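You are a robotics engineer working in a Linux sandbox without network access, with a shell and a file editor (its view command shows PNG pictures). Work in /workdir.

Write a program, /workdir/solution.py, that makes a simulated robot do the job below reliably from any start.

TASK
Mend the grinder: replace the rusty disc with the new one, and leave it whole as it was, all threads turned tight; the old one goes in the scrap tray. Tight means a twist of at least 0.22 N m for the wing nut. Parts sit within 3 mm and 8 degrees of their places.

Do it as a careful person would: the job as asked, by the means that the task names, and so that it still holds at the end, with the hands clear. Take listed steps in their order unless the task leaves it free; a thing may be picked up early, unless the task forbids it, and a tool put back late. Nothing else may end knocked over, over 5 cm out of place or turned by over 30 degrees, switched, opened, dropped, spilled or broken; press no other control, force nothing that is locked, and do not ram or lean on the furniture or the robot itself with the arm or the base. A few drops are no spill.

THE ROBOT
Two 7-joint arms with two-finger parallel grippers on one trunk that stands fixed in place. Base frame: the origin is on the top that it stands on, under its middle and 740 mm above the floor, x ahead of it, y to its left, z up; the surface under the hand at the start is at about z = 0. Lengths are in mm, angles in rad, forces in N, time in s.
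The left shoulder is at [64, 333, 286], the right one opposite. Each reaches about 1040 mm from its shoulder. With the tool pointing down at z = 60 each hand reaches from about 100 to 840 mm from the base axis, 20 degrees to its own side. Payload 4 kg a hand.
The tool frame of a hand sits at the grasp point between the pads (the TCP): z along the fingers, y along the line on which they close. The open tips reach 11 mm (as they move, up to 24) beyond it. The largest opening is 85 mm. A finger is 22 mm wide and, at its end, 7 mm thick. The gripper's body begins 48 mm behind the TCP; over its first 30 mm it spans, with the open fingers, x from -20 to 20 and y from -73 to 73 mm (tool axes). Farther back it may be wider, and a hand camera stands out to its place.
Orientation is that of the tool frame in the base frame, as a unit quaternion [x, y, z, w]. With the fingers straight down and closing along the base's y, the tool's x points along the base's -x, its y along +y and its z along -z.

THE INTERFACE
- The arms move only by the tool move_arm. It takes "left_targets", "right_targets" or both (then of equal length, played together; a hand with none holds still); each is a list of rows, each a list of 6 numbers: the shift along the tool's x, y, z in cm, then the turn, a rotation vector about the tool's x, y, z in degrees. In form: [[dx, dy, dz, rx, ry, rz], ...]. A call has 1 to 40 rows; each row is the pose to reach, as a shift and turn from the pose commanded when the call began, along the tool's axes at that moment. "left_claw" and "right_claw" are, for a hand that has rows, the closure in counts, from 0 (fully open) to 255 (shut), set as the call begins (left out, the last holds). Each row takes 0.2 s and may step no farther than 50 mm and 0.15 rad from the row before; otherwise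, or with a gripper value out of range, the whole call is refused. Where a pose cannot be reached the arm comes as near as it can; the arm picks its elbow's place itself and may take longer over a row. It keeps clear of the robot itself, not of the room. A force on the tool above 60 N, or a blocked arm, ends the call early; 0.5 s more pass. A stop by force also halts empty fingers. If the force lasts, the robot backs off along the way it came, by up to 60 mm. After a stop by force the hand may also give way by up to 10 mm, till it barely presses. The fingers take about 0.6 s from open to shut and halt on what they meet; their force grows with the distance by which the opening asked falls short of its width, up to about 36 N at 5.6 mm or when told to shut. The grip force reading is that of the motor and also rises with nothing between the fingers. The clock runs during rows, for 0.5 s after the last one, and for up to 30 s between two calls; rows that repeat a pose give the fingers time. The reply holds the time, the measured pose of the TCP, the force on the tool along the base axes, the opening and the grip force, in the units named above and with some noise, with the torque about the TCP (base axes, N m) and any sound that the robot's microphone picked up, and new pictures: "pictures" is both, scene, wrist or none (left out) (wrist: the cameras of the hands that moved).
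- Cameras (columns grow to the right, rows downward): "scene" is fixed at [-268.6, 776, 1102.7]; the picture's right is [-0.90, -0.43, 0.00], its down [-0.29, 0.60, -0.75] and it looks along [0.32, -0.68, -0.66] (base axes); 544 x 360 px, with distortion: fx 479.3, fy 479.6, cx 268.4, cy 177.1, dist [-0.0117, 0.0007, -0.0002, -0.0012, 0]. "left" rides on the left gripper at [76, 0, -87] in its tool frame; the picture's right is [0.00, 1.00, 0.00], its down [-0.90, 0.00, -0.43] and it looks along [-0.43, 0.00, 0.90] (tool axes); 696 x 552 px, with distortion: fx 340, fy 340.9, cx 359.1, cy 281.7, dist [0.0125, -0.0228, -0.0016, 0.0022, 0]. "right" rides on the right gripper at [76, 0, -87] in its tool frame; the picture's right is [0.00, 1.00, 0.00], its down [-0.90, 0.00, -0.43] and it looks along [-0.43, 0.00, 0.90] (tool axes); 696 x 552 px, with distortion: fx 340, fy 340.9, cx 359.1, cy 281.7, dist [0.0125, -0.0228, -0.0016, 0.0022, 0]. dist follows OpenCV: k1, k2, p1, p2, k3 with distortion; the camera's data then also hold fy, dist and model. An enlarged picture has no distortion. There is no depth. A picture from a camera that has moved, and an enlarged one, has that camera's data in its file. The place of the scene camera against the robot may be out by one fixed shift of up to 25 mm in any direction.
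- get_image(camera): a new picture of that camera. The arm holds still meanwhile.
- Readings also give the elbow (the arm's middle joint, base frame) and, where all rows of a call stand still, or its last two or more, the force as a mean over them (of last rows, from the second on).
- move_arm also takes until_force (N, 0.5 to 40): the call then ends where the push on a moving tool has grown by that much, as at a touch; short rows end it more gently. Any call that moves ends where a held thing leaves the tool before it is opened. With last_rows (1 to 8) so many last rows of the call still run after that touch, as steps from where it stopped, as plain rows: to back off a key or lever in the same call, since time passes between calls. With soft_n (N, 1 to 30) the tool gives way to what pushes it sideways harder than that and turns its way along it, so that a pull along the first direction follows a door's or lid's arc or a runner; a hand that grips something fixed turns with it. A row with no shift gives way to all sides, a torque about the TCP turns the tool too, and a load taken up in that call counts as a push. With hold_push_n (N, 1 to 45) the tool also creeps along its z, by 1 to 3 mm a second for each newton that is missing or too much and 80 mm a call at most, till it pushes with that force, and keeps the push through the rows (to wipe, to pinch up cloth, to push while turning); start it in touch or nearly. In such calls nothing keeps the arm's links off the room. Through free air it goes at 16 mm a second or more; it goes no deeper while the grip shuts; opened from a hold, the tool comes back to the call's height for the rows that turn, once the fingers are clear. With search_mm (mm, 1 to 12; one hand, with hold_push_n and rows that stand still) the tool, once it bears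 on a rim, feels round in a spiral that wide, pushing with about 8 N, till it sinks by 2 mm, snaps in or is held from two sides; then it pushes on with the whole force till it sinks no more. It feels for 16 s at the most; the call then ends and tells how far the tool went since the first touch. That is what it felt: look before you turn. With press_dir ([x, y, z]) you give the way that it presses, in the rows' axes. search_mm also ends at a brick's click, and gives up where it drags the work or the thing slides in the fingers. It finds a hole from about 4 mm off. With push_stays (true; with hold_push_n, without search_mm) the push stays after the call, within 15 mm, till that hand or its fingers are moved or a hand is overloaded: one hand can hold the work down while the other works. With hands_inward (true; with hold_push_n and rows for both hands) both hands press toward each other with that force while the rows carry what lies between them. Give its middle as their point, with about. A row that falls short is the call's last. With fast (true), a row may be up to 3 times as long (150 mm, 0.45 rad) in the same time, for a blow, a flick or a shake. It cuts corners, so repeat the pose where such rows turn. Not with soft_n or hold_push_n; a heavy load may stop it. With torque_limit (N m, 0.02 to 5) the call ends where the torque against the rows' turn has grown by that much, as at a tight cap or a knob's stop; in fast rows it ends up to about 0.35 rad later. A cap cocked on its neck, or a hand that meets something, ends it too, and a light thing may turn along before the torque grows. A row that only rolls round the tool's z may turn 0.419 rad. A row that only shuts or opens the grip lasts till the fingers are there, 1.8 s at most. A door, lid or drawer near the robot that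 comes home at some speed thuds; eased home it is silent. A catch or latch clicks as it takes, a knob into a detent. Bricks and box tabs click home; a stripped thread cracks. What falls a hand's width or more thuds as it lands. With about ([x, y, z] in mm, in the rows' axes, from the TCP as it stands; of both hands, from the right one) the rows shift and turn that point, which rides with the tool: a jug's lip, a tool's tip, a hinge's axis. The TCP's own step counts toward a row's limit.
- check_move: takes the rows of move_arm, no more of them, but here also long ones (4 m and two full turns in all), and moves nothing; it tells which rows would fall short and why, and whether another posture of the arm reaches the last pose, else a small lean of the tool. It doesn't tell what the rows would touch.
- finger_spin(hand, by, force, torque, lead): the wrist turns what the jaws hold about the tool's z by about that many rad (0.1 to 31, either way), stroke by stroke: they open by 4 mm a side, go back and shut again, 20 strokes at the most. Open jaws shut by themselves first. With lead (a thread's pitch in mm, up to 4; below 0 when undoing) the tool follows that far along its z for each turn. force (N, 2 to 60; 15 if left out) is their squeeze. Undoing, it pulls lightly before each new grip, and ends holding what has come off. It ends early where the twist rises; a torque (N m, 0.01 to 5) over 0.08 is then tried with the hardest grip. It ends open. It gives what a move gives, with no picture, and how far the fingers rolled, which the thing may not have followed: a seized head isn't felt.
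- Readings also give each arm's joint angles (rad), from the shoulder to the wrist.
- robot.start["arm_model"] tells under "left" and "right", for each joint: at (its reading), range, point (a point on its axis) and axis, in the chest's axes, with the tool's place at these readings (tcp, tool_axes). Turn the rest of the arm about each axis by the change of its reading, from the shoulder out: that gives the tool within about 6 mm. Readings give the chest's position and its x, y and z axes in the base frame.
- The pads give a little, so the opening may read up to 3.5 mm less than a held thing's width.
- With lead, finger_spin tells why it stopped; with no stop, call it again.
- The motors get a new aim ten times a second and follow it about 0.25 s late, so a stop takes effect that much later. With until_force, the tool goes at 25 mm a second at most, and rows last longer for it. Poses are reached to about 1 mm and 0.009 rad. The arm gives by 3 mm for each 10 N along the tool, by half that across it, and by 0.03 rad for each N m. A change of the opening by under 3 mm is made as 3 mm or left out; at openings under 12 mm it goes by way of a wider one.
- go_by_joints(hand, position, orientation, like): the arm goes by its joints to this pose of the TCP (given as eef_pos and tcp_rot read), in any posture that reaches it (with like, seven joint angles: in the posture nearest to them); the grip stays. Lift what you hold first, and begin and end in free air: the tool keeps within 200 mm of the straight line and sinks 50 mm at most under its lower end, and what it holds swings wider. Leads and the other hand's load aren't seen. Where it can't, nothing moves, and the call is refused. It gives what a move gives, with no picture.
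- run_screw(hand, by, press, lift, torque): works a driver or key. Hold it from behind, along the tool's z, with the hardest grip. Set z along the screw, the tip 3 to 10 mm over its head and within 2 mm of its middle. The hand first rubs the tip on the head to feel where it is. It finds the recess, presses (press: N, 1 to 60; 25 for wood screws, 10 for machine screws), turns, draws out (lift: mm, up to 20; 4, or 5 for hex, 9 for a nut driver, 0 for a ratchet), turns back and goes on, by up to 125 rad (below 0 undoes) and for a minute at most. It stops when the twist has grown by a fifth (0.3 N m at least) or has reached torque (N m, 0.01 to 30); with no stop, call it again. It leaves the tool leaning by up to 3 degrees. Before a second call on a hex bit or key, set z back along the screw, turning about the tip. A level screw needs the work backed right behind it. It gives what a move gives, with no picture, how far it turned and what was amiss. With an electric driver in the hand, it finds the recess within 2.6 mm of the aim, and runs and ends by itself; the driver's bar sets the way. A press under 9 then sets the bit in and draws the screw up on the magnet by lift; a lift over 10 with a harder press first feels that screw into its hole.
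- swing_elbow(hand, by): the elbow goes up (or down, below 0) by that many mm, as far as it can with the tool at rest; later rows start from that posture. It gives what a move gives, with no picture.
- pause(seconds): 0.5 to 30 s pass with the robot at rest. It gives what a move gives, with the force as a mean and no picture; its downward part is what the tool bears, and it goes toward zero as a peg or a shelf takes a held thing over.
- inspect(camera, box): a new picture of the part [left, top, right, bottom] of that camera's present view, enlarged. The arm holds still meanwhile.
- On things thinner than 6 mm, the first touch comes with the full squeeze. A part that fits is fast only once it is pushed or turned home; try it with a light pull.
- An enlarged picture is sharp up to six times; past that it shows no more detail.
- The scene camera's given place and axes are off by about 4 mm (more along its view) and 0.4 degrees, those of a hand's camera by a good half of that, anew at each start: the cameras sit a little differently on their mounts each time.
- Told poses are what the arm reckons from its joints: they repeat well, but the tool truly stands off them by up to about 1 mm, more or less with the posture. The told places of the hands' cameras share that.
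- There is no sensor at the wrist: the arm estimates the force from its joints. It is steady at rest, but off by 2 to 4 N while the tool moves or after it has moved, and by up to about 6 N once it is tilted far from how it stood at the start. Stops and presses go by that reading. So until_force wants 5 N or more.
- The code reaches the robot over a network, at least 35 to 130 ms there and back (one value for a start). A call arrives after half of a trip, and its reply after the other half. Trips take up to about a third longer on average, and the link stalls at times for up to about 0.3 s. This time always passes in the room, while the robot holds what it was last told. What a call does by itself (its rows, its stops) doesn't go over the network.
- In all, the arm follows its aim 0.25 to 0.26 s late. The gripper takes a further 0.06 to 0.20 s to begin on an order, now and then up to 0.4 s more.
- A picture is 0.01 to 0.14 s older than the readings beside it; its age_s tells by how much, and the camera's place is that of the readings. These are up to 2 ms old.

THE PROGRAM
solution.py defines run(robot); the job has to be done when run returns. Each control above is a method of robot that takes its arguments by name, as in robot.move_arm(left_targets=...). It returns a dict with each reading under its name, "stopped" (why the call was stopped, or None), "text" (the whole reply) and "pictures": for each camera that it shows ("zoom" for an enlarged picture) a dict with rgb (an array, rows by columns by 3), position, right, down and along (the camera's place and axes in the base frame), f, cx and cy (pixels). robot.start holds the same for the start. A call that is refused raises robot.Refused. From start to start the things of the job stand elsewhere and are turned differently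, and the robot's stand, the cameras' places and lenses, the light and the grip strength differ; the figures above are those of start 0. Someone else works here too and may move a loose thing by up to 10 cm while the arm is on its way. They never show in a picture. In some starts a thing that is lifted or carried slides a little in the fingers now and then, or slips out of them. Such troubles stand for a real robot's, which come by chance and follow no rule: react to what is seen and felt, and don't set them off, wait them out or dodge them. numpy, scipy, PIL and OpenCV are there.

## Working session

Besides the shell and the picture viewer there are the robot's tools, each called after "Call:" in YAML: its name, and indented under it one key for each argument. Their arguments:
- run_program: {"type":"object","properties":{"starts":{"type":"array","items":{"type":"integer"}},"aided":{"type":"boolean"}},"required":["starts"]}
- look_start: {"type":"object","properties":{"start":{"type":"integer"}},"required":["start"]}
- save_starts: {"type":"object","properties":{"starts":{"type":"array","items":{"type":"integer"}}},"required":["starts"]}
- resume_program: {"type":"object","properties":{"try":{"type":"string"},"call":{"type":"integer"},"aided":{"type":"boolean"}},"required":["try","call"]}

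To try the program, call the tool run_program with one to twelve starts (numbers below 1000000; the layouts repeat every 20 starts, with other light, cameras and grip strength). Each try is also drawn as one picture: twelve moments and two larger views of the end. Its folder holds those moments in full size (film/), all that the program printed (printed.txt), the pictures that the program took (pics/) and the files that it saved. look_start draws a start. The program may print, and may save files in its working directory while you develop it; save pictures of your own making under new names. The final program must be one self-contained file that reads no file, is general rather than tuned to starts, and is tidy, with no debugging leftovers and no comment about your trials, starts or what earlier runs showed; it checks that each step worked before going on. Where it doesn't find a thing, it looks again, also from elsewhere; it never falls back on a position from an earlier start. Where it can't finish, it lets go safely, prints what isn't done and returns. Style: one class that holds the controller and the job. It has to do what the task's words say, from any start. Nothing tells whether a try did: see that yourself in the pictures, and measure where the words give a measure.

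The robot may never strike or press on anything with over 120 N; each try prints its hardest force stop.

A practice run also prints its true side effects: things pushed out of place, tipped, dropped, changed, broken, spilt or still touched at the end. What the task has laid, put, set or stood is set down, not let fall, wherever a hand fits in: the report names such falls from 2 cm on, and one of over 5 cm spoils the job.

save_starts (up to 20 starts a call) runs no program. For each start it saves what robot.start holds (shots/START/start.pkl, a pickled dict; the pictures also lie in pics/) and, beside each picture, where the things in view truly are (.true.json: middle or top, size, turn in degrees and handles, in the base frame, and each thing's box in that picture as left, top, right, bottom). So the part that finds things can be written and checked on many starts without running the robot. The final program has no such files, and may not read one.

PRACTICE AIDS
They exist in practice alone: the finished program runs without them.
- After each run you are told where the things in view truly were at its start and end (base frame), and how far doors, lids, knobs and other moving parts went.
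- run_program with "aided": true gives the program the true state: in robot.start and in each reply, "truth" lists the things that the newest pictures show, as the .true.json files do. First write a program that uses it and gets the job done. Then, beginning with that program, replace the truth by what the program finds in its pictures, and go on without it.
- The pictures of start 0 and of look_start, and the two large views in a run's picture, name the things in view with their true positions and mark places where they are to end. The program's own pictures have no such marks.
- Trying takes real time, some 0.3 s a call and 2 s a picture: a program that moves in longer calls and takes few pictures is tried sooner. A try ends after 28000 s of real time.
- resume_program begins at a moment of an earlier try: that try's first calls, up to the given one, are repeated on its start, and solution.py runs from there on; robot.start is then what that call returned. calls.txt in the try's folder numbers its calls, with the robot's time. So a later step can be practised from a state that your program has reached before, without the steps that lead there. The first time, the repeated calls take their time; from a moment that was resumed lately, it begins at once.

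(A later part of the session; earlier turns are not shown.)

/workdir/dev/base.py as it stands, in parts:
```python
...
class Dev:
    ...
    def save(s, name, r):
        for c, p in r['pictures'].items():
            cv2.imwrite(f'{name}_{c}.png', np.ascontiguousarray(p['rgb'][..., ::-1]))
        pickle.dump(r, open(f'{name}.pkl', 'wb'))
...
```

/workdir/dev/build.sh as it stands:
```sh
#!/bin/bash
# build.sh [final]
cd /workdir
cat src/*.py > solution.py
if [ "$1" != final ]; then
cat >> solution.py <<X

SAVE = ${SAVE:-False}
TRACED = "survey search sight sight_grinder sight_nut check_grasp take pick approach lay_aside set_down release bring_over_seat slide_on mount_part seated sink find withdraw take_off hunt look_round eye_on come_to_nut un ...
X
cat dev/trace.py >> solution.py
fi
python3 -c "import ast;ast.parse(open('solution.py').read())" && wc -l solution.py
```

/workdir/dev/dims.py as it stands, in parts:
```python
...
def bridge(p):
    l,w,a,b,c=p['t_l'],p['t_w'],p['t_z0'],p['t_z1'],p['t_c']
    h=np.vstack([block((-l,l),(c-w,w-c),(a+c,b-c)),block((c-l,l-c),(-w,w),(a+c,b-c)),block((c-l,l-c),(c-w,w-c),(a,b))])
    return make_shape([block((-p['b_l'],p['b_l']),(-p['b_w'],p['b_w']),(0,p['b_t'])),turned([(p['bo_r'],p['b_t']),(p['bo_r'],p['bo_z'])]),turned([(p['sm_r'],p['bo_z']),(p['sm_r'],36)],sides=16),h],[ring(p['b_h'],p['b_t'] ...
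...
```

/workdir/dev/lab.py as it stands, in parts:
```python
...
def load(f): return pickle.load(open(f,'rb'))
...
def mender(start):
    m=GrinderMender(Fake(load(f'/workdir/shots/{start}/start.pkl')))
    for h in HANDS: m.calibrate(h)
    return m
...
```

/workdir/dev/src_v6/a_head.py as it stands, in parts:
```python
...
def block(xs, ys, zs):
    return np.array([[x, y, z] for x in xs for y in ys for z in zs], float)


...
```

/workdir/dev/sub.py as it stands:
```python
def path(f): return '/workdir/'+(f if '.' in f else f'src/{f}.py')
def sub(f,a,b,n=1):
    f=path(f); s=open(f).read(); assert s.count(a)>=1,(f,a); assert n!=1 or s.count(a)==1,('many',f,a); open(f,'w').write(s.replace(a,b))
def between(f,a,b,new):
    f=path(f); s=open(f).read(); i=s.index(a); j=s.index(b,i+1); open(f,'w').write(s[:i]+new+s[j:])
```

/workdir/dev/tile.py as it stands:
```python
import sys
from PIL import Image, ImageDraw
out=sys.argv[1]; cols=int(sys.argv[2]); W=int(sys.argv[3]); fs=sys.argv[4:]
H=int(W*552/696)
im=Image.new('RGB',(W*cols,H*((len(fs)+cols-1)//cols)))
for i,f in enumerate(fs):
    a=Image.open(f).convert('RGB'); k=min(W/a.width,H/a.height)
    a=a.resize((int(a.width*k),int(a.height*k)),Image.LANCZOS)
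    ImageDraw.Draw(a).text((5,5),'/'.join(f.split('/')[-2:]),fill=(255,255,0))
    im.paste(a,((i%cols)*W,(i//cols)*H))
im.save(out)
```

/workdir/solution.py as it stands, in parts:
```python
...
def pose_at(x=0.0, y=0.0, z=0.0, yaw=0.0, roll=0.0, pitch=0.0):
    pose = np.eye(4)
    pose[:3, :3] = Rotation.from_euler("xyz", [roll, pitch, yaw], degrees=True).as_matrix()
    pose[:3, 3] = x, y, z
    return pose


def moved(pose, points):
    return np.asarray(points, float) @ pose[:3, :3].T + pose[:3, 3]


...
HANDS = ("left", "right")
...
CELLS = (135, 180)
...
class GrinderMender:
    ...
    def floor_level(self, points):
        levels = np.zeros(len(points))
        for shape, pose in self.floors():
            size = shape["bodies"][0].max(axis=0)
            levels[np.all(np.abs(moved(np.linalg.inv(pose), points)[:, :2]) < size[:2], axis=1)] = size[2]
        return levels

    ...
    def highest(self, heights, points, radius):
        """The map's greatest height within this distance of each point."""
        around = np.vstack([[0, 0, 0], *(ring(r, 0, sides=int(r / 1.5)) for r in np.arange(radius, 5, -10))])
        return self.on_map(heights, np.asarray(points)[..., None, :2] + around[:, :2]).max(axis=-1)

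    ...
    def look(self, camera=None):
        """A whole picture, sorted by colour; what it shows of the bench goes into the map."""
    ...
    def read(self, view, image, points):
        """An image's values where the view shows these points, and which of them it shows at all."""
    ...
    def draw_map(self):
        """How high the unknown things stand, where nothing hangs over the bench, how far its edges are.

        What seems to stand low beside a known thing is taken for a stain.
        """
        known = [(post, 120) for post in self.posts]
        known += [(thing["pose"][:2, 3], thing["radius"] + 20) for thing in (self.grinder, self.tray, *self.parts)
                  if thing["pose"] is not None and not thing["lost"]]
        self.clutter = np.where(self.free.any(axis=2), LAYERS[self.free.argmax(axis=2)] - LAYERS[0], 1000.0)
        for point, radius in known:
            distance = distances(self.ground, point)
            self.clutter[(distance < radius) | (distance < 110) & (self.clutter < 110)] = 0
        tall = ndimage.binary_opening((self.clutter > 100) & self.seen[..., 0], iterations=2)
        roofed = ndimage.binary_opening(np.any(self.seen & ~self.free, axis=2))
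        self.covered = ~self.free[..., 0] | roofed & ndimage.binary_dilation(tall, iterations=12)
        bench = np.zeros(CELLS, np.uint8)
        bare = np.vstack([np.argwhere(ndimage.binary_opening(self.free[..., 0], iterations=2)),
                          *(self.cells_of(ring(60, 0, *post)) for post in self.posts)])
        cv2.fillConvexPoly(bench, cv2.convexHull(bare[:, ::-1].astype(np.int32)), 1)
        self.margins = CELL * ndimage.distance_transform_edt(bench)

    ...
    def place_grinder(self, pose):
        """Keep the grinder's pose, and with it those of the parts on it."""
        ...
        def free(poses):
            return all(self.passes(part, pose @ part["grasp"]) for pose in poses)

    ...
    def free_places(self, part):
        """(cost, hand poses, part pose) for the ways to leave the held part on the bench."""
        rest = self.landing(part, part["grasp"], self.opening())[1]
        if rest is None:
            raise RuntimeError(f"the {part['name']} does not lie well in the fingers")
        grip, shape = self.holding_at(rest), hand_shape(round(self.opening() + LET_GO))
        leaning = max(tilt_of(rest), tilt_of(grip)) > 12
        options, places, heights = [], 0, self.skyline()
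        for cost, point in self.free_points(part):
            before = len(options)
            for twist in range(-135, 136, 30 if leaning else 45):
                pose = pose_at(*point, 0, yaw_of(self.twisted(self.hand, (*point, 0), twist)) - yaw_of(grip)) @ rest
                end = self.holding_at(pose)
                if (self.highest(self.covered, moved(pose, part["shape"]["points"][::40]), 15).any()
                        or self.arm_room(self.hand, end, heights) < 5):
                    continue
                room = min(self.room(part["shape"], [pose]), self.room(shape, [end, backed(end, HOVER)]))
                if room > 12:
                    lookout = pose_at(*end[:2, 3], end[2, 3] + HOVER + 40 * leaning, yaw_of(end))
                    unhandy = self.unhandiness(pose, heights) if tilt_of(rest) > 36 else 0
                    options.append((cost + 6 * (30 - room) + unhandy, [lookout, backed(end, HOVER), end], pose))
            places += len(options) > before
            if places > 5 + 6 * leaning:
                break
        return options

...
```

Call:
run_program:
  starts: [1300,2301,3302,4303,5304,6305,7306,8307,9308,10309]

```text
start 1300: the program ran to its end; ended at 1022 s after 547 calls; force stops 0; side effects: none; picture: runs/036_start1300/film.png
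truly, at the start (base frame, mm): new disc middle [250.0, 1.0, 14.0], turned 76.0 degrees; pressure bridge middle [276.0, -290.0, 153.0], turned 135.0 degrees; wing nut middle [327.0, -341.0, 152.0], turned 135.0 degrees; wing nut middle [225.0, -239.0, 152.0], turned 135.0 degrees; rusty disc middle [276.0, -290.0, 114.0], turned 135.0 degrees; scrap tray top [470.0, -458.0, 4.0], turned 121.0 degrees; scrap tray middle [470.0, -458.0, 20.0], turned 121.0 degrees
truly, at the end (base frame, mm): new disc middle [276.0, -290.0, 114.0], turned 46.0 degrees; pressure bridge middle [276.0, -290.0, 153.0], turned 135.0 degrees; wing nut middle [327.0, -341.0, 152.0], turned -128.0 degrees; wing nut middle [225.0, -239.0, 152.0], turned -150.0 degrees; rusty disc middle [470.0, -457.0, 18.0], turned 103.0 degrees; scrap tray top [470.0, -458.0, 4.0], turned 121.0 degrees; scrap tray middle [470.0, -458.0, 20.0], turned 121.0 degrees
Trouble: the new disc is not where it should be.
The grinder is mended.

start 2301: the program ran to its end; ended at 876 s after 416 calls; force stops 0; side effects: none; picture: runs/036_start2301/film.png
truly, at the start (base frame, mm): new disc middle [299.0, -436.0, 14.0], turned -5.0 degrees; pressure bridge middle [260.0, -200.0, 153.0], turned -90.0 degrees; wing nut middle [260.0, -128.0, 152.0], turned -90.0 degrees; wing nut middle [260.0, -272.0, 152.0], turned -90.0 degrees; rusty disc middle [260.0, -200.0, 114.0], turned -90.0 degrees; scrap tray top [181.0, 36.0, 4.0], turned -57.0 degrees; leaflet middle [527.0, -554.0, 133.0], turned -93.0 degrees; scrubbing brush middle [610.0, 104.0, 42.0], turned -84.0 degrees
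truly, at the end (base frame, mm): new disc middle [260.0, -200.0, 114.0], turned 90.0 degrees; pressure bridge middle [261.0, -199.0, 153.0], turned -90.0 degrees; wing nut middle [260.0, -128.0, 152.0], turned -77.0 degrees; wing nut middle [260.0, -272.0, 152.0], turned -105.0 degrees; rusty disc middle [182.0, 35.0, 18.0], turned -80.0 degrees; scrap tray top [181.0, 36.0, 4.0], turned -57.0 degrees; scrap tray middle [181.0, 36.0, 20.0], turned -57.0 degrees
The grinder is mended.

start 3302: the program ran to its end; ended at 934 s after 442 calls; force stops 0; side effects: none; picture: runs/036_start3302/film.png
truly, at the start (base frame, mm): new disc middle [307.0, -292.0, 14.0], turned 21.0 degrees; pressure bridge middle [219.0, -64.0, 153.0], turned -45.0 degrees; wing nut middle [168.0, -13.0, 152.0], turned -45.0 degrees; wing nut middle [270.0, -115.0, 152.0], turned -45.0 degrees; rusty disc middle [219.0, -64.0, 114.0], turned -45.0 degrees; scrap tray top [97.0, 132.0, 4.0], turned -33.0 degrees; leaflet middle [611.0, -164.0, 133.0], turned -64.0 degrees
truly, at the end (base frame, mm): new disc middle [219.0, -64.0, 114.0], turned 45.0 degrees; pressure bridge middle [218.0, -63.0, 153.0], turned -45.0 degrees; wing nut middle [168.0, -13.0, 152.0], turned 73.0 degrees; wing nut middle [270.0, -115.0, 152.0], turned -82.0 degrees; rusty disc middle [97.0, 131.0, 18.0], turned -4.0 degrees; scrap tray top [97.0, 132.0, 4.0], turned -33.0 degrees; scrap tray middle [97.0, 132.0, 20.0], turned -33.0 degrees
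Trouble: something is in the way of the bridge.
The grinder is mended.

start 4303: the program ran to its end; ended at 926 s after 449 calls; force stops 0; side effects: none; picture: runs/036_start4303/film.png
truly, at the start (base frame, mm): new disc middle [180.0, 195.0, 14.0], turned 142.0 degrees; pressure bridge middle [361.0, 276.0, 153.0], turned -135.0 degrees; wing nut middle [412.0, 327.0, 152.0], turned -135.0 degrees; wing nut middle [310.0, 225.0, 152.0], turned -135.0 degrees; rusty disc middle [361.0, 276.0, 114.0], turned -135.0 degrees; scrap tray top [531.0, 448.0, 4.0], turned -114.0 degrees; leaflet middle [237.0, -75.0, 133.0], turned -143.0 degrees; scrap tray middle [531.0, 448.0, 20.0], turned -114.0 degrees
truly, at the end (base frame, mm): new disc middle [361.0, 276.0, 114.0], turned 135.0 degrees; pressure bridge middle [362.0, 276.0, 153.0], turned -135.0 degrees; wing nut middle [412.0, 327.0, 152.0], turned -129.0 degrees; wing nut middle [310.0, 225.0, 152.0], turned -145.0 degrees; rusty disc middle [531.0, 448.0, 18.0], turned -138.0 degrees; scrap tray top [531.0, 448.0, 4.0], turned -114.0 degrees; scrap tray middle [531.0, 448.0, 20.0], turned -114.0 degrees
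The grinder is mended.

start 5304: the program ran to its end; ended at 1170 s after 563 calls; force stops 0; side effects: none; picture: runs/036_start5304/film.png
truly, at the start (base frame, mm): new disc middle [334.0, -234.0, 14.0], turned -76.0 degrees; pressure bridge middle [290.0, -64.0, 153.0], turned -45.0 degrees; wing nut middle [239.0, -13.0, 152.0], turned -45.0 degrees; wing nut middle [341.0, -115.0, 152.0], turned -45.0 degrees; rusty disc middle [290.0, -64.0, 114.0], turned -45.0 degrees; scrap tray top [143.0, 133.0, 4.0], turned -33.0 degrees
truly, at the end (base frame, mm): new disc middle [290.0, -64.0, 114.0], turned -45.0 degrees; pressure bridge middle [290.0, -63.0, 153.0], turned -45.0 degrees; wing nut middle [239.0, -13.0, 152.0], turned 103.0 degrees; wing nut middle [341.0, -115.0, 152.0], turned 43.0 degrees; rusty disc middle [142.0, 133.0, 18.0], turned -10.0 degrees; scrap tray top [143.0, 133.0, 4.0], turned -33.0 degrees; scrap tray middle [143.0, 133.0, 20.0], turned -33.0 degrees
Trouble: the second wing nut slipped out of the fingers.
Trouble: the second wing nut slipped out of the fingers.
The grinder is mended.

start 6305: the program ran to its end; ended at 908 s after 429 calls; force stops 0; side effects: none; picture: runs/036_start6305/film.png
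truly, at the start (base frame, mm): new disc middle [352.0, -439.0, 14.0], turned -156.0 degrees; pressure bridge middle [360.0, -250.0, 153.0], turned -90.0 degrees; wing nut middle [360.0, -178.0, 152.0], turned -90.0 degrees; wing nut middle [360.0, -322.0, 152.0], turned -90.0 degrees; rusty disc middle [360.0, -250.0, 114.0], turned -90.0 degrees; scrap tray top [218.0, -100.0, 4.0], turned -117.0 degrees; scrubbing brush middle [710.0, 54.0, 42.0], turned -84.0 degrees
truly, at the end (base frame, mm): new disc middle [360.0, -250.0, 114.0], turned -90.0 degrees; pressure bridge middle [360.0, -249.0, 153.0], turned -90.0 degrees; wing nut middle [360.0, -178.0, 152.0], turned -96.0 degrees; wing nut middle [360.0, -322.0, 152.0], turned -129.0 degrees; rusty disc middle [217.0, -100.0, 18.0], turned -64.0 degrees; scrap tray top [218.0, -100.0, 4.0], turned -117.0 degrees; scrap tray middle [218.0, -100.0, 20.0], turned -117.0 degrees
The grinder is mended.

start 7306: the program ran to its end; ended at 919 s after 430 calls; force stops 0; side effects: none; picture: runs/036_start7306/film.png
truly, at the start (base frame, mm): new disc middle [442.0, -208.0, 14.0], turned 7.0 degrees; pressure bridge middle [290.0, -64.0, 153.0], turned -45.0 degrees; wing nut middle [239.0, -13.0, 152.0], turned -45.0 degrees; wing nut middle [341.0, -115.0, 152.0], turned -45.0 degrees; rusty disc middle [290.0, -64.0, 114.0], turned -45.0 degrees; scrap tray top [102.0, 104.0, 4.0], turned -47.0 degrees; leaflet middle [661.0, -106.0, 133.0], turned -33.0 degrees
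truly, at the end (base frame, mm): new disc middle [290.0, -63.0, 114.0], turned 45.0 degrees; pressure bridge middle [291.0, -64.0, 153.0], turned -45.0 degrees; wing nut middle [239.0, -13.0, 152.0], turned -66.0 degrees; wing nut middle [341.0, -115.0, 152.0], turned -98.0 degrees; rusty disc middle [101.0, 104.0, 18.0], turned -6.0 degrees; scrap tray top [102.0, 104.0, 4.0], turned -47.0 degrees; scrap tray middle [102.0, 104.0, 20.0], turned -47.0 degrees
The grinder is mended.

start 8307: the program ran to its end; ended at 990 s after 496 calls; force stops 0; side effects: none; picture: runs/036_start8307/film.png
truly, at the start (base frame, mm): new disc middle [260.0, -316.0, 14.0], turned 72.0 degrees; pressure bridge middle [219.0, -64.0, 153.0], turned -45.0 degrees; wing nut middle [168.0, -13.0, 152.0], turned -45.0 degrees; wing nut middle [270.0, -115.0, 152.0], turned -45.0 degrees; rusty disc middle [219.0, -64.0, 114.0], turned -45.0 degrees; scrap tray top [93.0, 125.0, 4.0], turned -42.0 degrees; leaflet middle [592.0, -97.0, 133.0], turned -33.0 degrees
truly, at the end (base frame, mm): new disc middle [219.0, -64.0, 114.0], turned 45.0 degrees; pressure bridge middle [219.0, -63.0, 153.0], turned -45.0 degrees; wing nut middle [168.0, -13.0, 152.0], turned 74.0 degrees; wing nut middle [270.0, -115.0, 152.0], turned 101.0 degrees; rusty disc middle [92.0, 125.0, 18.0], turned -33.0 degrees; scrap tray top [93.0, 125.0, 4.0], turned -42.0 degrees; scrap tray middle [93.0, 125.0, 20.0], turned -42.0 degrees; noodle bowl middle [35.0, 559.0, 43.0], turned -45.0 degrees
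The grinder is mended.

start 9308: the program ran to its end; ended at 931 s after 429 calls; force stops 0; side effects: none; picture: runs/036_start9308/film.png
truly, at the start (base frame, mm): new disc middle [61.0, -199.0, 14.0], turned -88.0 degrees; pressure bridge middle [260.0, -50.0, 153.0], turned -90.0 degrees; wing nut middle [260.0, 22.0, 152.0], turned -90.0 degrees; wing nut middle [260.0, -122.0, 152.0], turned -90.0 degrees; rusty disc middle [260.0, -50.0, 114.0], turned -90.0 degrees; scrap tray top [206.0, 196.0, 4.0], turned -98.0 degrees; scrap tray middle [206.0, 196.0, 20.0], turned -98.0 degrees; scrubbing brush middle [610.0, 254.0, 42.0], turned -84.0 degrees
truly, at the end (base frame, mm): new disc middle [260.0, -50.0, 114.0], turned 0.0 degrees; pressure bridge middle [260.0, -51.0, 153.0], turned -90.0 degrees; wing nut middle [260.0, 22.0, 152.0], turned -33.0 degrees; wing nut middle [260.0, -122.0, 152.0], turned -7.0 degrees; rusty disc middle [205.0, 196.0, 18.0], turned -76.0 degrees; scrap tray top [206.0, 196.0, 4.0], turned -98.0 degrees; scrap tray middle [206.0, 196.0, 20.0], turned -98.0 degrees
The grinder is mended.

start 10309: the program ran to its end; ended at 969 s after 453 calls; force stops 0; side effects: none; picture: runs/036_start10309/film.png
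truly, at the start (base frame, mm): new disc middle [249.0, -244.0, 14.0], turned -38.0 degrees; pressure bridge middle [260.0, -50.0, 153.0], turned -90.0 degrees; wing nut middle [260.0, 22.0, 152.0], turned -90.0 degrees; wing nut middle [260.0, -122.0, 152.0], turned -90.0 degrees; rusty disc middle [260.0, -50.0, 114.0], turned -90.0 degrees; scrap tray top [240.0, 183.0, 4.0], turned -124.0 degrees; leaflet middle [448.0, -429.0, 133.0], turned -87.0 degrees; scrap tray middle [240.0, 183.0, 20.0], turned -124.0 degrees
truly, at the end (base frame, mm): new disc middle [260.0, -50.0, 114.0], turned 0.0 degrees; pressure bridge middle [261.0, -50.0, 153.0], turned -90.0 degrees; wing nut middle [260.0, 22.0, 152.0], turned -82.0 degrees; wing nut middle [260.0, -122.0, 152.0], turned -66.0 degrees; rusty disc middle [240.0, 182.0, 18.0], turned -80.0 degrees; scrap tray top [240.0, 183.0, 4.0], turned -124.0 degrees; scrap tray middle [240.0, 183.0, 20.0], turned -124.0 degrees
Trouble: the bridge is not where it should be.
The grinder is mended.
```

View /workdir/runs/036_start3302/film.png

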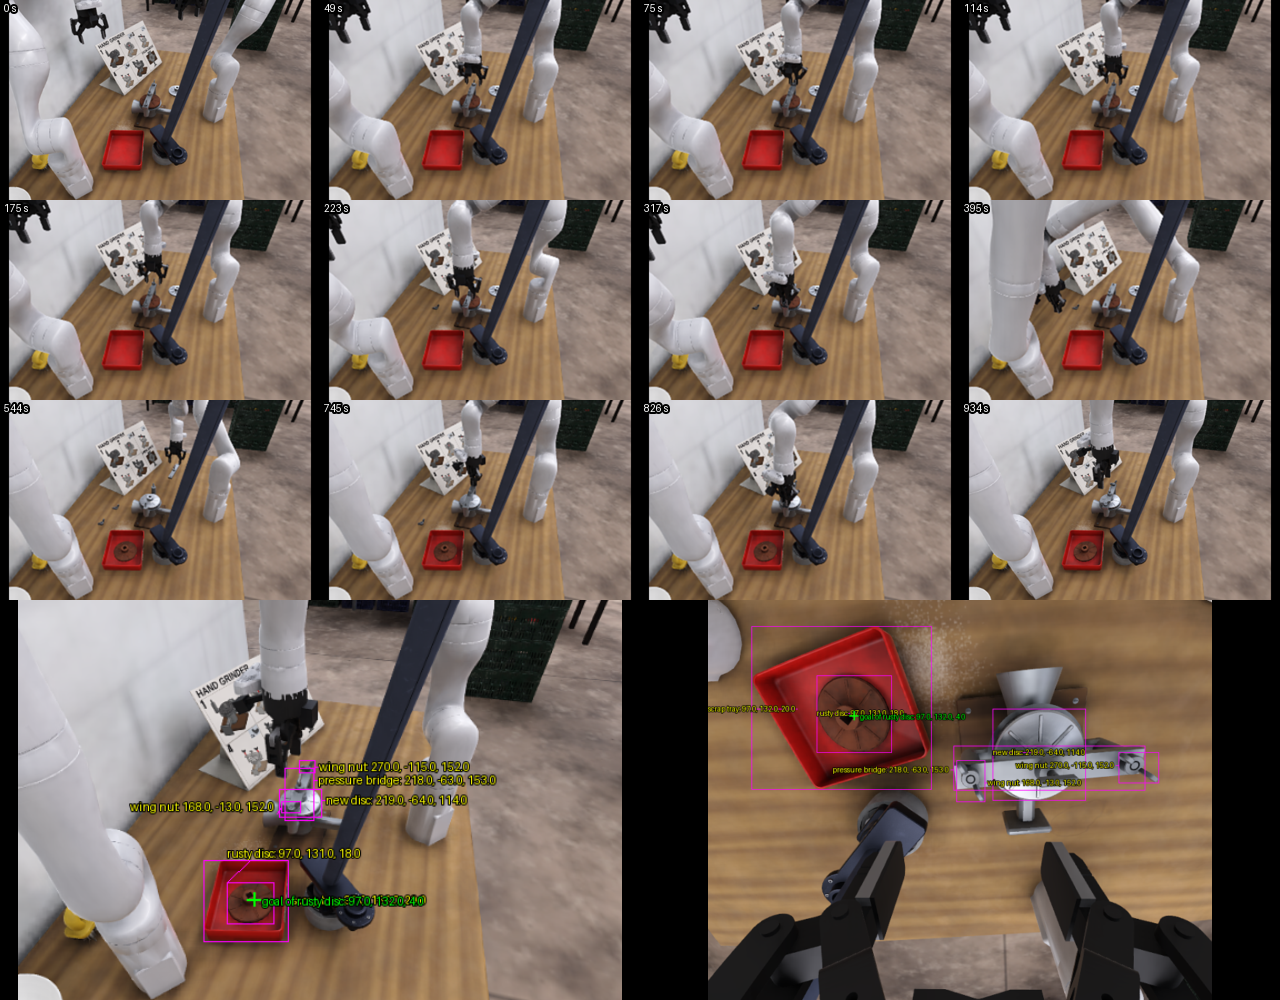

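View /workdir/runs/036_start5304/film.png

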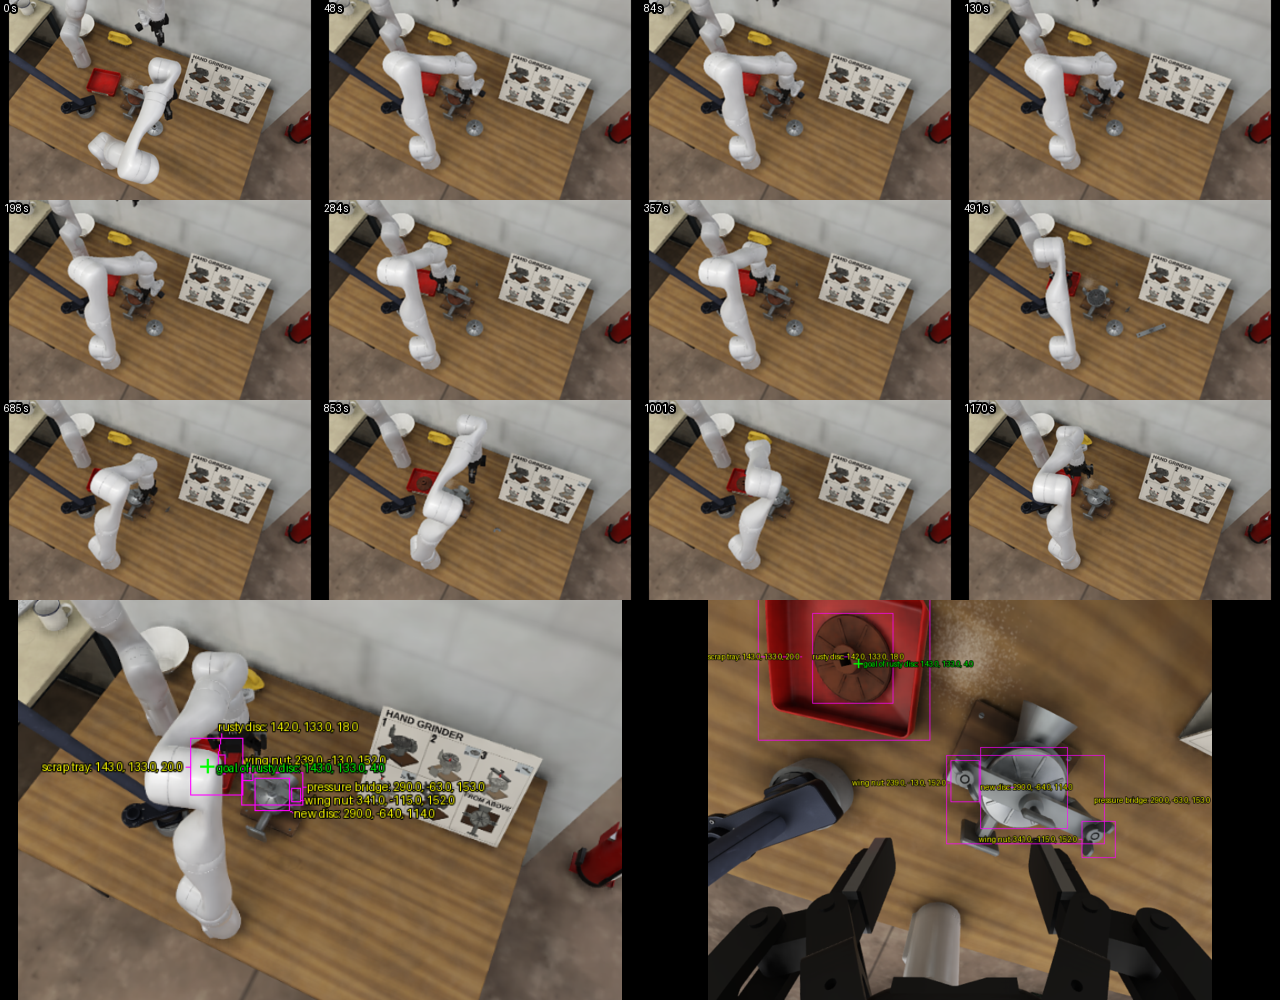

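```bash
cd /workdir; ls runs/036_start3302/film; ls runs/036_start3302/pics | grep png | tr '\n' ' '; sed -n 180,250p runs/036_start3302/calls.txt | tr '\n' ';'
```

```text
00_0s.png
01_49s.png
02_75s.png
03_114s.png
04_175s.png
05_223s.png
06_317s.png
07_395s.png
08_544s.png
09_745s.png
10_826s.png
11_934s.png
000_left.png 000_right.png 000_scene.png 001_left.png 002_right.png 003_left.png 004_right.png 007_left.png 011_left.png 014_right.png 018_right.png 030_zoom.png 032_zoom.png 103_zoom.png 111_right.png 113_zoom.png 120_zoom.png 123_zoom.png 126_zoom.png 191_zoom.png 202_right.png 204_zoom.png 210_zoom.png 214_zoom.png 216_zoom.png 222_zoom.png 224_zoom.png 227_right.png 229_zoom.png 232_zoom.png 235_zoom.png 237_zoom.png 240_right.png 242_zoom.png 248_zoom.png 258_zoom.png 260_zoom.png 265_zoom.png 269_zoom.png 270_right.png 271_zoom.png 274_zoom.png 280_zoom.png 284_zoom.png 290_zoom.png 297_zoom.png 301_zoom.png 302_zoom.png 306_zoom.png 312_zoom.png 316_zoom.png 322_zoom.png 330_zoom.png 334_zoom.png 335_zoom.png 339_zoom.png 346_zoom.png 350_zoom.png 352_zoom.png 357_zoom.png 361_zoom.png 362_zoom.png 365_zoom.png 417_zoom.png 421_zoom.png 425_zoom.png 433_zoom.png 437_zoom.png 438_zoom.png 441_zoom.png 492_zoom.png 180 412.7 s inspect;181 413.6 s move_arm;182 417.4 s move_arm;183 418.1 s move_arm;184 419.4 s move_arm;185 419.4 s inspect;186 423.1 s move_arm;187 423.2 s inspect;188 424.1 s check_move;189 429.9 s move_arm;190 430.0 s get_image;191 430.9 s move_arm;192 431.1 s inspect;193 436.5 s move_arm;194 438.3 s move_arm;195 438.4 s inspect;196 439.7 s move_arm;197 439.8 s inspect;198 445.2 s move_arm;199 445.3 s inspect;200 446.3 s check_move;201 449.9 s move_arm;202 449.9 s get_image;203 450.9 s move_arm;204 451.0 s inspect;205 456.6 s move_arm;206 459.0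 s move_arm;207 460.0 s move_arm;208 461.2 s move_arm;209 462.2 s move_arm;210 462.2 s inspect;211 463.1 s check_move;212 463.2 s check_move;213 464.4 s move_arm;214 465.7 s move_arm;215 466.9 s move_arm;216 467.8 s swing_elbow;217 467.9 s check_move;218 471.9 s move_arm;219 472.0 s inspect;220 473.4 s move_arm;221 473.5 s inspect;222 474.4 s move_arm;223 478.0 s move_arm;224 478.8 s move_arm;225 480.0 s move_arm;226 480.1 s inspect;227 483.7 s move_arm;228 483.9 s check_move;229 486.5 s move_arm;230 486.6 s inspect;231 486.8 s get_image;232 488.0 s inspect;233 489.5 s move_arm;234 489.6 s inspect;235 495.0 s move_arm;236 497.4 s move_arm;237 498.4 s move_arm;238 499.6 s move_arm;239 500.9 s move_arm;240 501.0 s inspect;241 502.1 s check_move;242 502.2 s check_move;243 506.6 s move_arm;244 506.7 s inspect;245 507.8 s check_move;246 507.9 s check_move;247 508.7 s move_arm;248 509.9 s move_arm;249 510.8 s move_arm;250 510.9 s inspect;
```

```bash
cd /workdir && python dev/tile.py /tmp/t.png 3 520 runs/036_start3302/pics/{227_right,229_zoom,232_zoom,235_zoom,237_zoom,240_right}.png; for n in 227_right 229_zoom 232_zoom 235_zoom 237_zoom 240_right; do python -c "
import json;d=json.load(open('runs/036_start3302/pics/$n.json'));print('$n',d['position'],d['along'])"; done
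python - <<'EOF'
from PIL import Image, ImageDraw
ss=[1300,2301,4303,6305,7306,8307,9308,10309]
out=Image.new('RGB',(4*510,2*400))
for i,s in enumerate(ss):
    im=Image.open(f'/workdir/runs/036_start{s}/film.png').convert('RGB').crop((705,600,1215,1000)); ImageDraw.Draw(im).text((4,386),str(s),fill=(255,255,255)); out.paste(im,(i%4*510,i//4*400))
out.save('/tmp/ends.png')
EOF
```

```text
227_right [391.7, -224.6, 222.2] [-0.4105, 0.1365, -0.9016]
229_zoom [391.8, -224.5, 222.4] [-0.4104, 0.1363, -0.9017]
232_zoom [391.0, -223.7, 143.3] [-0.4078, 0.1338, -0.9032]
235_zoom [391.0, -223.7, 143.2] [-0.4084, 0.1342, -0.9029]
237_zoom [391.1, -223.7, 203.2] [-0.408, 0.1344, -0.9031]
240_right [523.6, -460.0, 222.8] [-0.2443, 0.3492, -0.9046]
```

View /tmp/t.png

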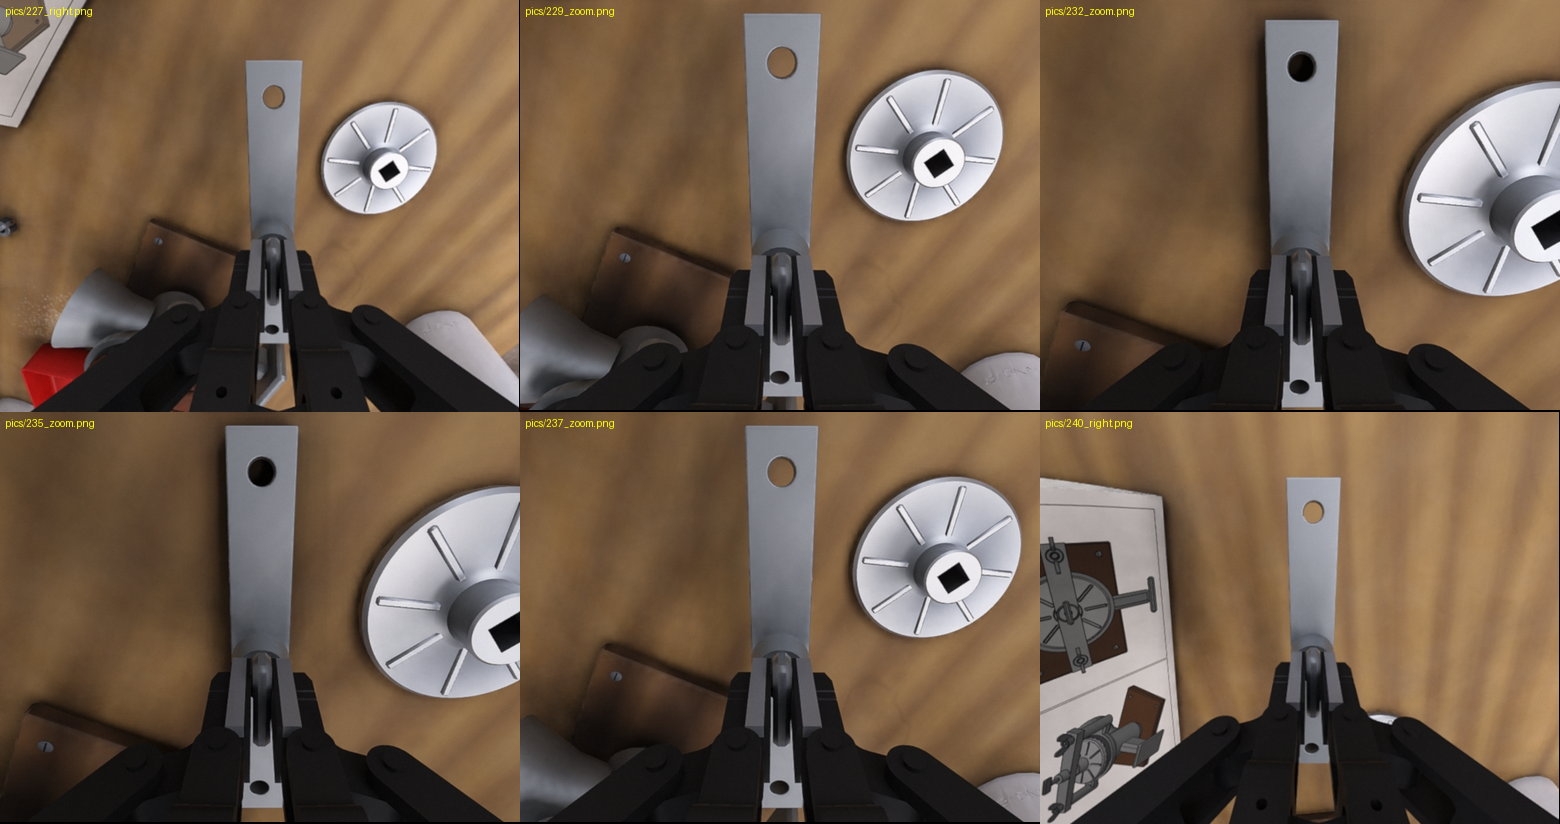

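View /tmp/ends.png

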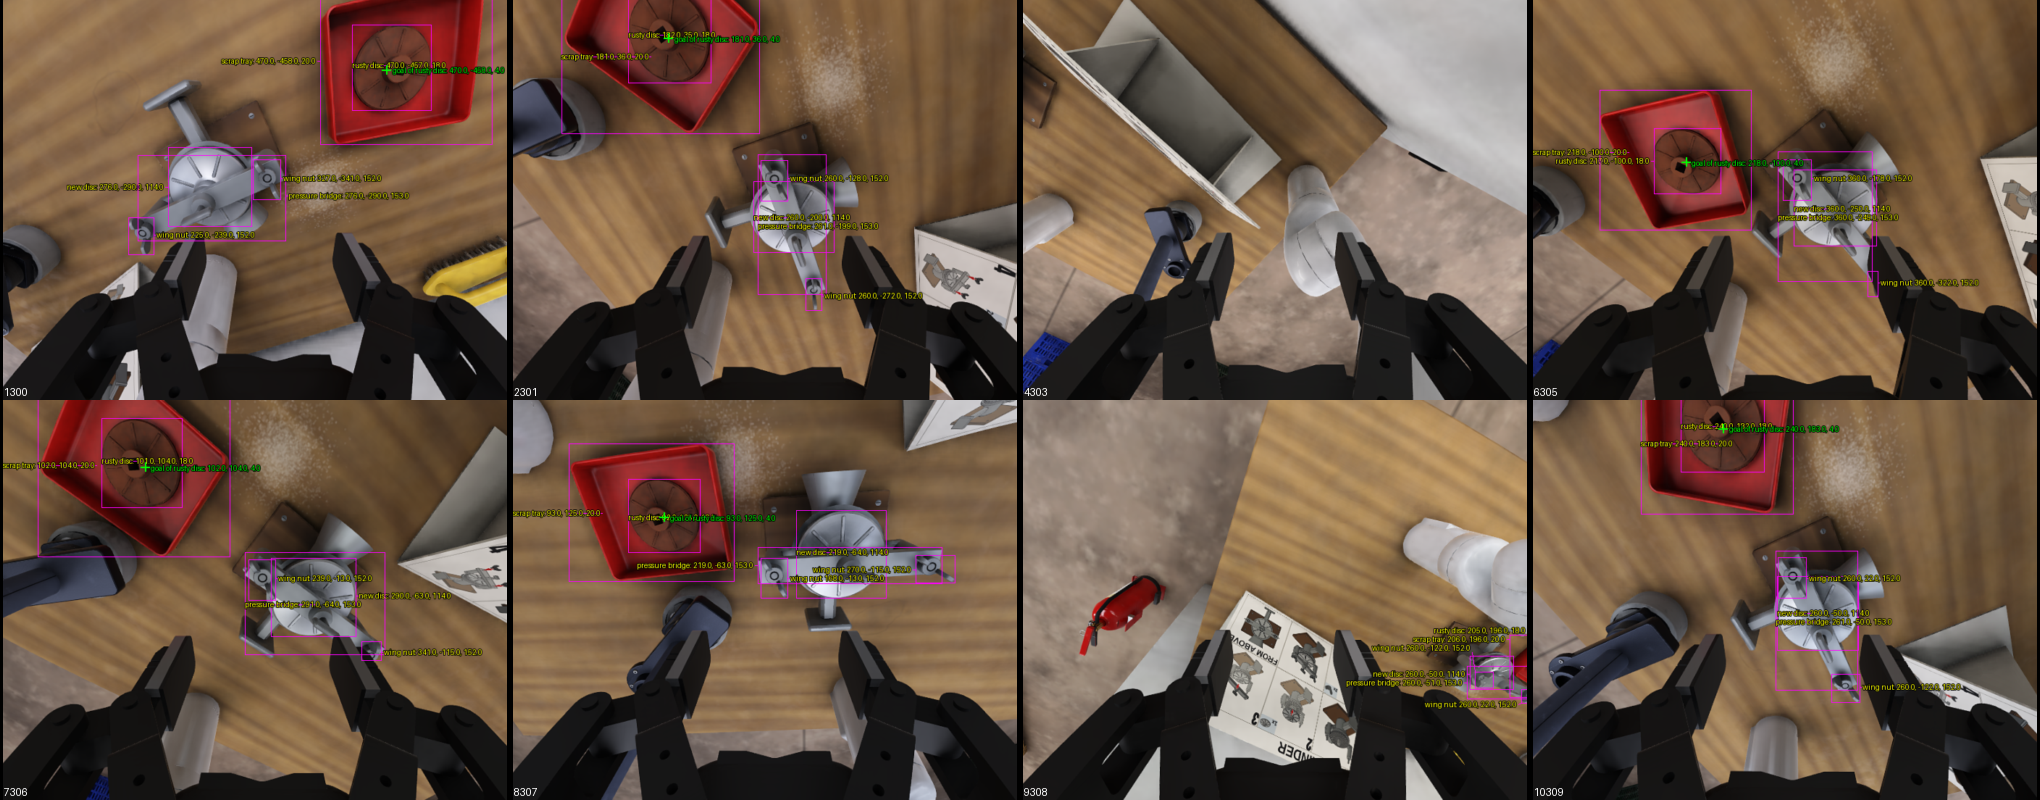

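```bash
cd /workdir && cp solution.py dev/final_v6.py && grep -n "covered" src/*.py && python - <<'EOF'
exec(open('dev/sub.py').read())
sub('e_find','''        """How high the unknown things stand, where nothing hangs over the bench, how far its edges are.
''','''        """How high the unknown things stand, where the bench is not bare and open, how far its edges are.
''')
sub('e_find','''        self.covered = ~self.free[..., 0] | roofed & ndimage.binary_dilation(tall, iterations=12)
''','''        raised = self.floor_level(np.dstack([self.ground, np.zeros(CELLS)]).reshape(-1, 3)).reshape(CELLS) > 0
        self.covered = ~self.free[..., 0] | raised | roofed & ndimage.binary_dilation(tall, iterations=12)
''')
sub('f_job','''self.highest(self.covered, moved(pose, part["shape"]["points"][::40]), 15).any()''','''self.highest(self.covered, moved(pose, part["shape"]["points"][::10]), 15).any()''')
EOF
cat > dev/plate_test.py <<'EOF'
exec(open('/workdir/dev/lab.py').read())
m=mender(2)
for h in HANDS: m.look(h)
m.place_grinder(pose_at(219,-64,0,-45)); m.free[:]=True
t=time.time(); m.draw_map(); print('draw_map s',round(time.time()-t,3),'covered cells',m.covered.sum())
pose=pose_at(320,-200,0,161.6); pts=moved(pose,m.bridge['shape']['points'])
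print('points of the 3302 spot over the plate',(m.floor_level(pts)>0).sum(),'rejected now',bool(m.highest(m.covered,pts[::10],15).any()))
EOF
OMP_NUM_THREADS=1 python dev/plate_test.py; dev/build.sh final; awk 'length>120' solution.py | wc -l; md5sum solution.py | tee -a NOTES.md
```

```text
src/c_motion.py:138:        self.clutter = self.covered = self.margins = None
src/e_find.py:115:        self.covered = ~self.free[..., 0] | roofed & ndimage.binary_dilation(tall, iterations=12)
src/f_job.py:263:        points = points[(points[:, 0] > 100) & (self.highest(self.covered, points, 30) == 0)
src/f_job.py:304:                if (self.highest(self.covered, moved(pose, part["shape"]["points"][::40]), 15).any()
draw_map s 0.013 covered cells 216
points of the 3302 spot over the plate 0 rejected now True
2135 solution.py
0
8194729f10ecde2489d83967f7d07dee  solution.py
```

```bash
cd /workdir && OMP_NUM_THREADS=1 python - <<'EOF'
exec(open('/workdir/dev/lab.py').read())
d=json.load(open('runs/036_start3302/pics/232_zoom.json'))
yaw=np.degrees(np.arctan2(d['along'][1],d['along'][0])); tcp=moved(pose_at(*d['position'][:2],0,yaw),[76,0,0])
c=moved(np.linalg.inv(pose_at(219,-64,0,-45))@pose_at(*tcp,yaw),block((86,),(-12,12),(0,)))
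print('far corners of the bridge in the grinder frame (plate model: +-84, +-61):',c[:,:2].round(1).tolist())
EOF
```

```text
far corners of the bridge in the grinder frame (plate model: +-84, +-61): [[84.6, -53.7], [95.4, -75.1]]
```

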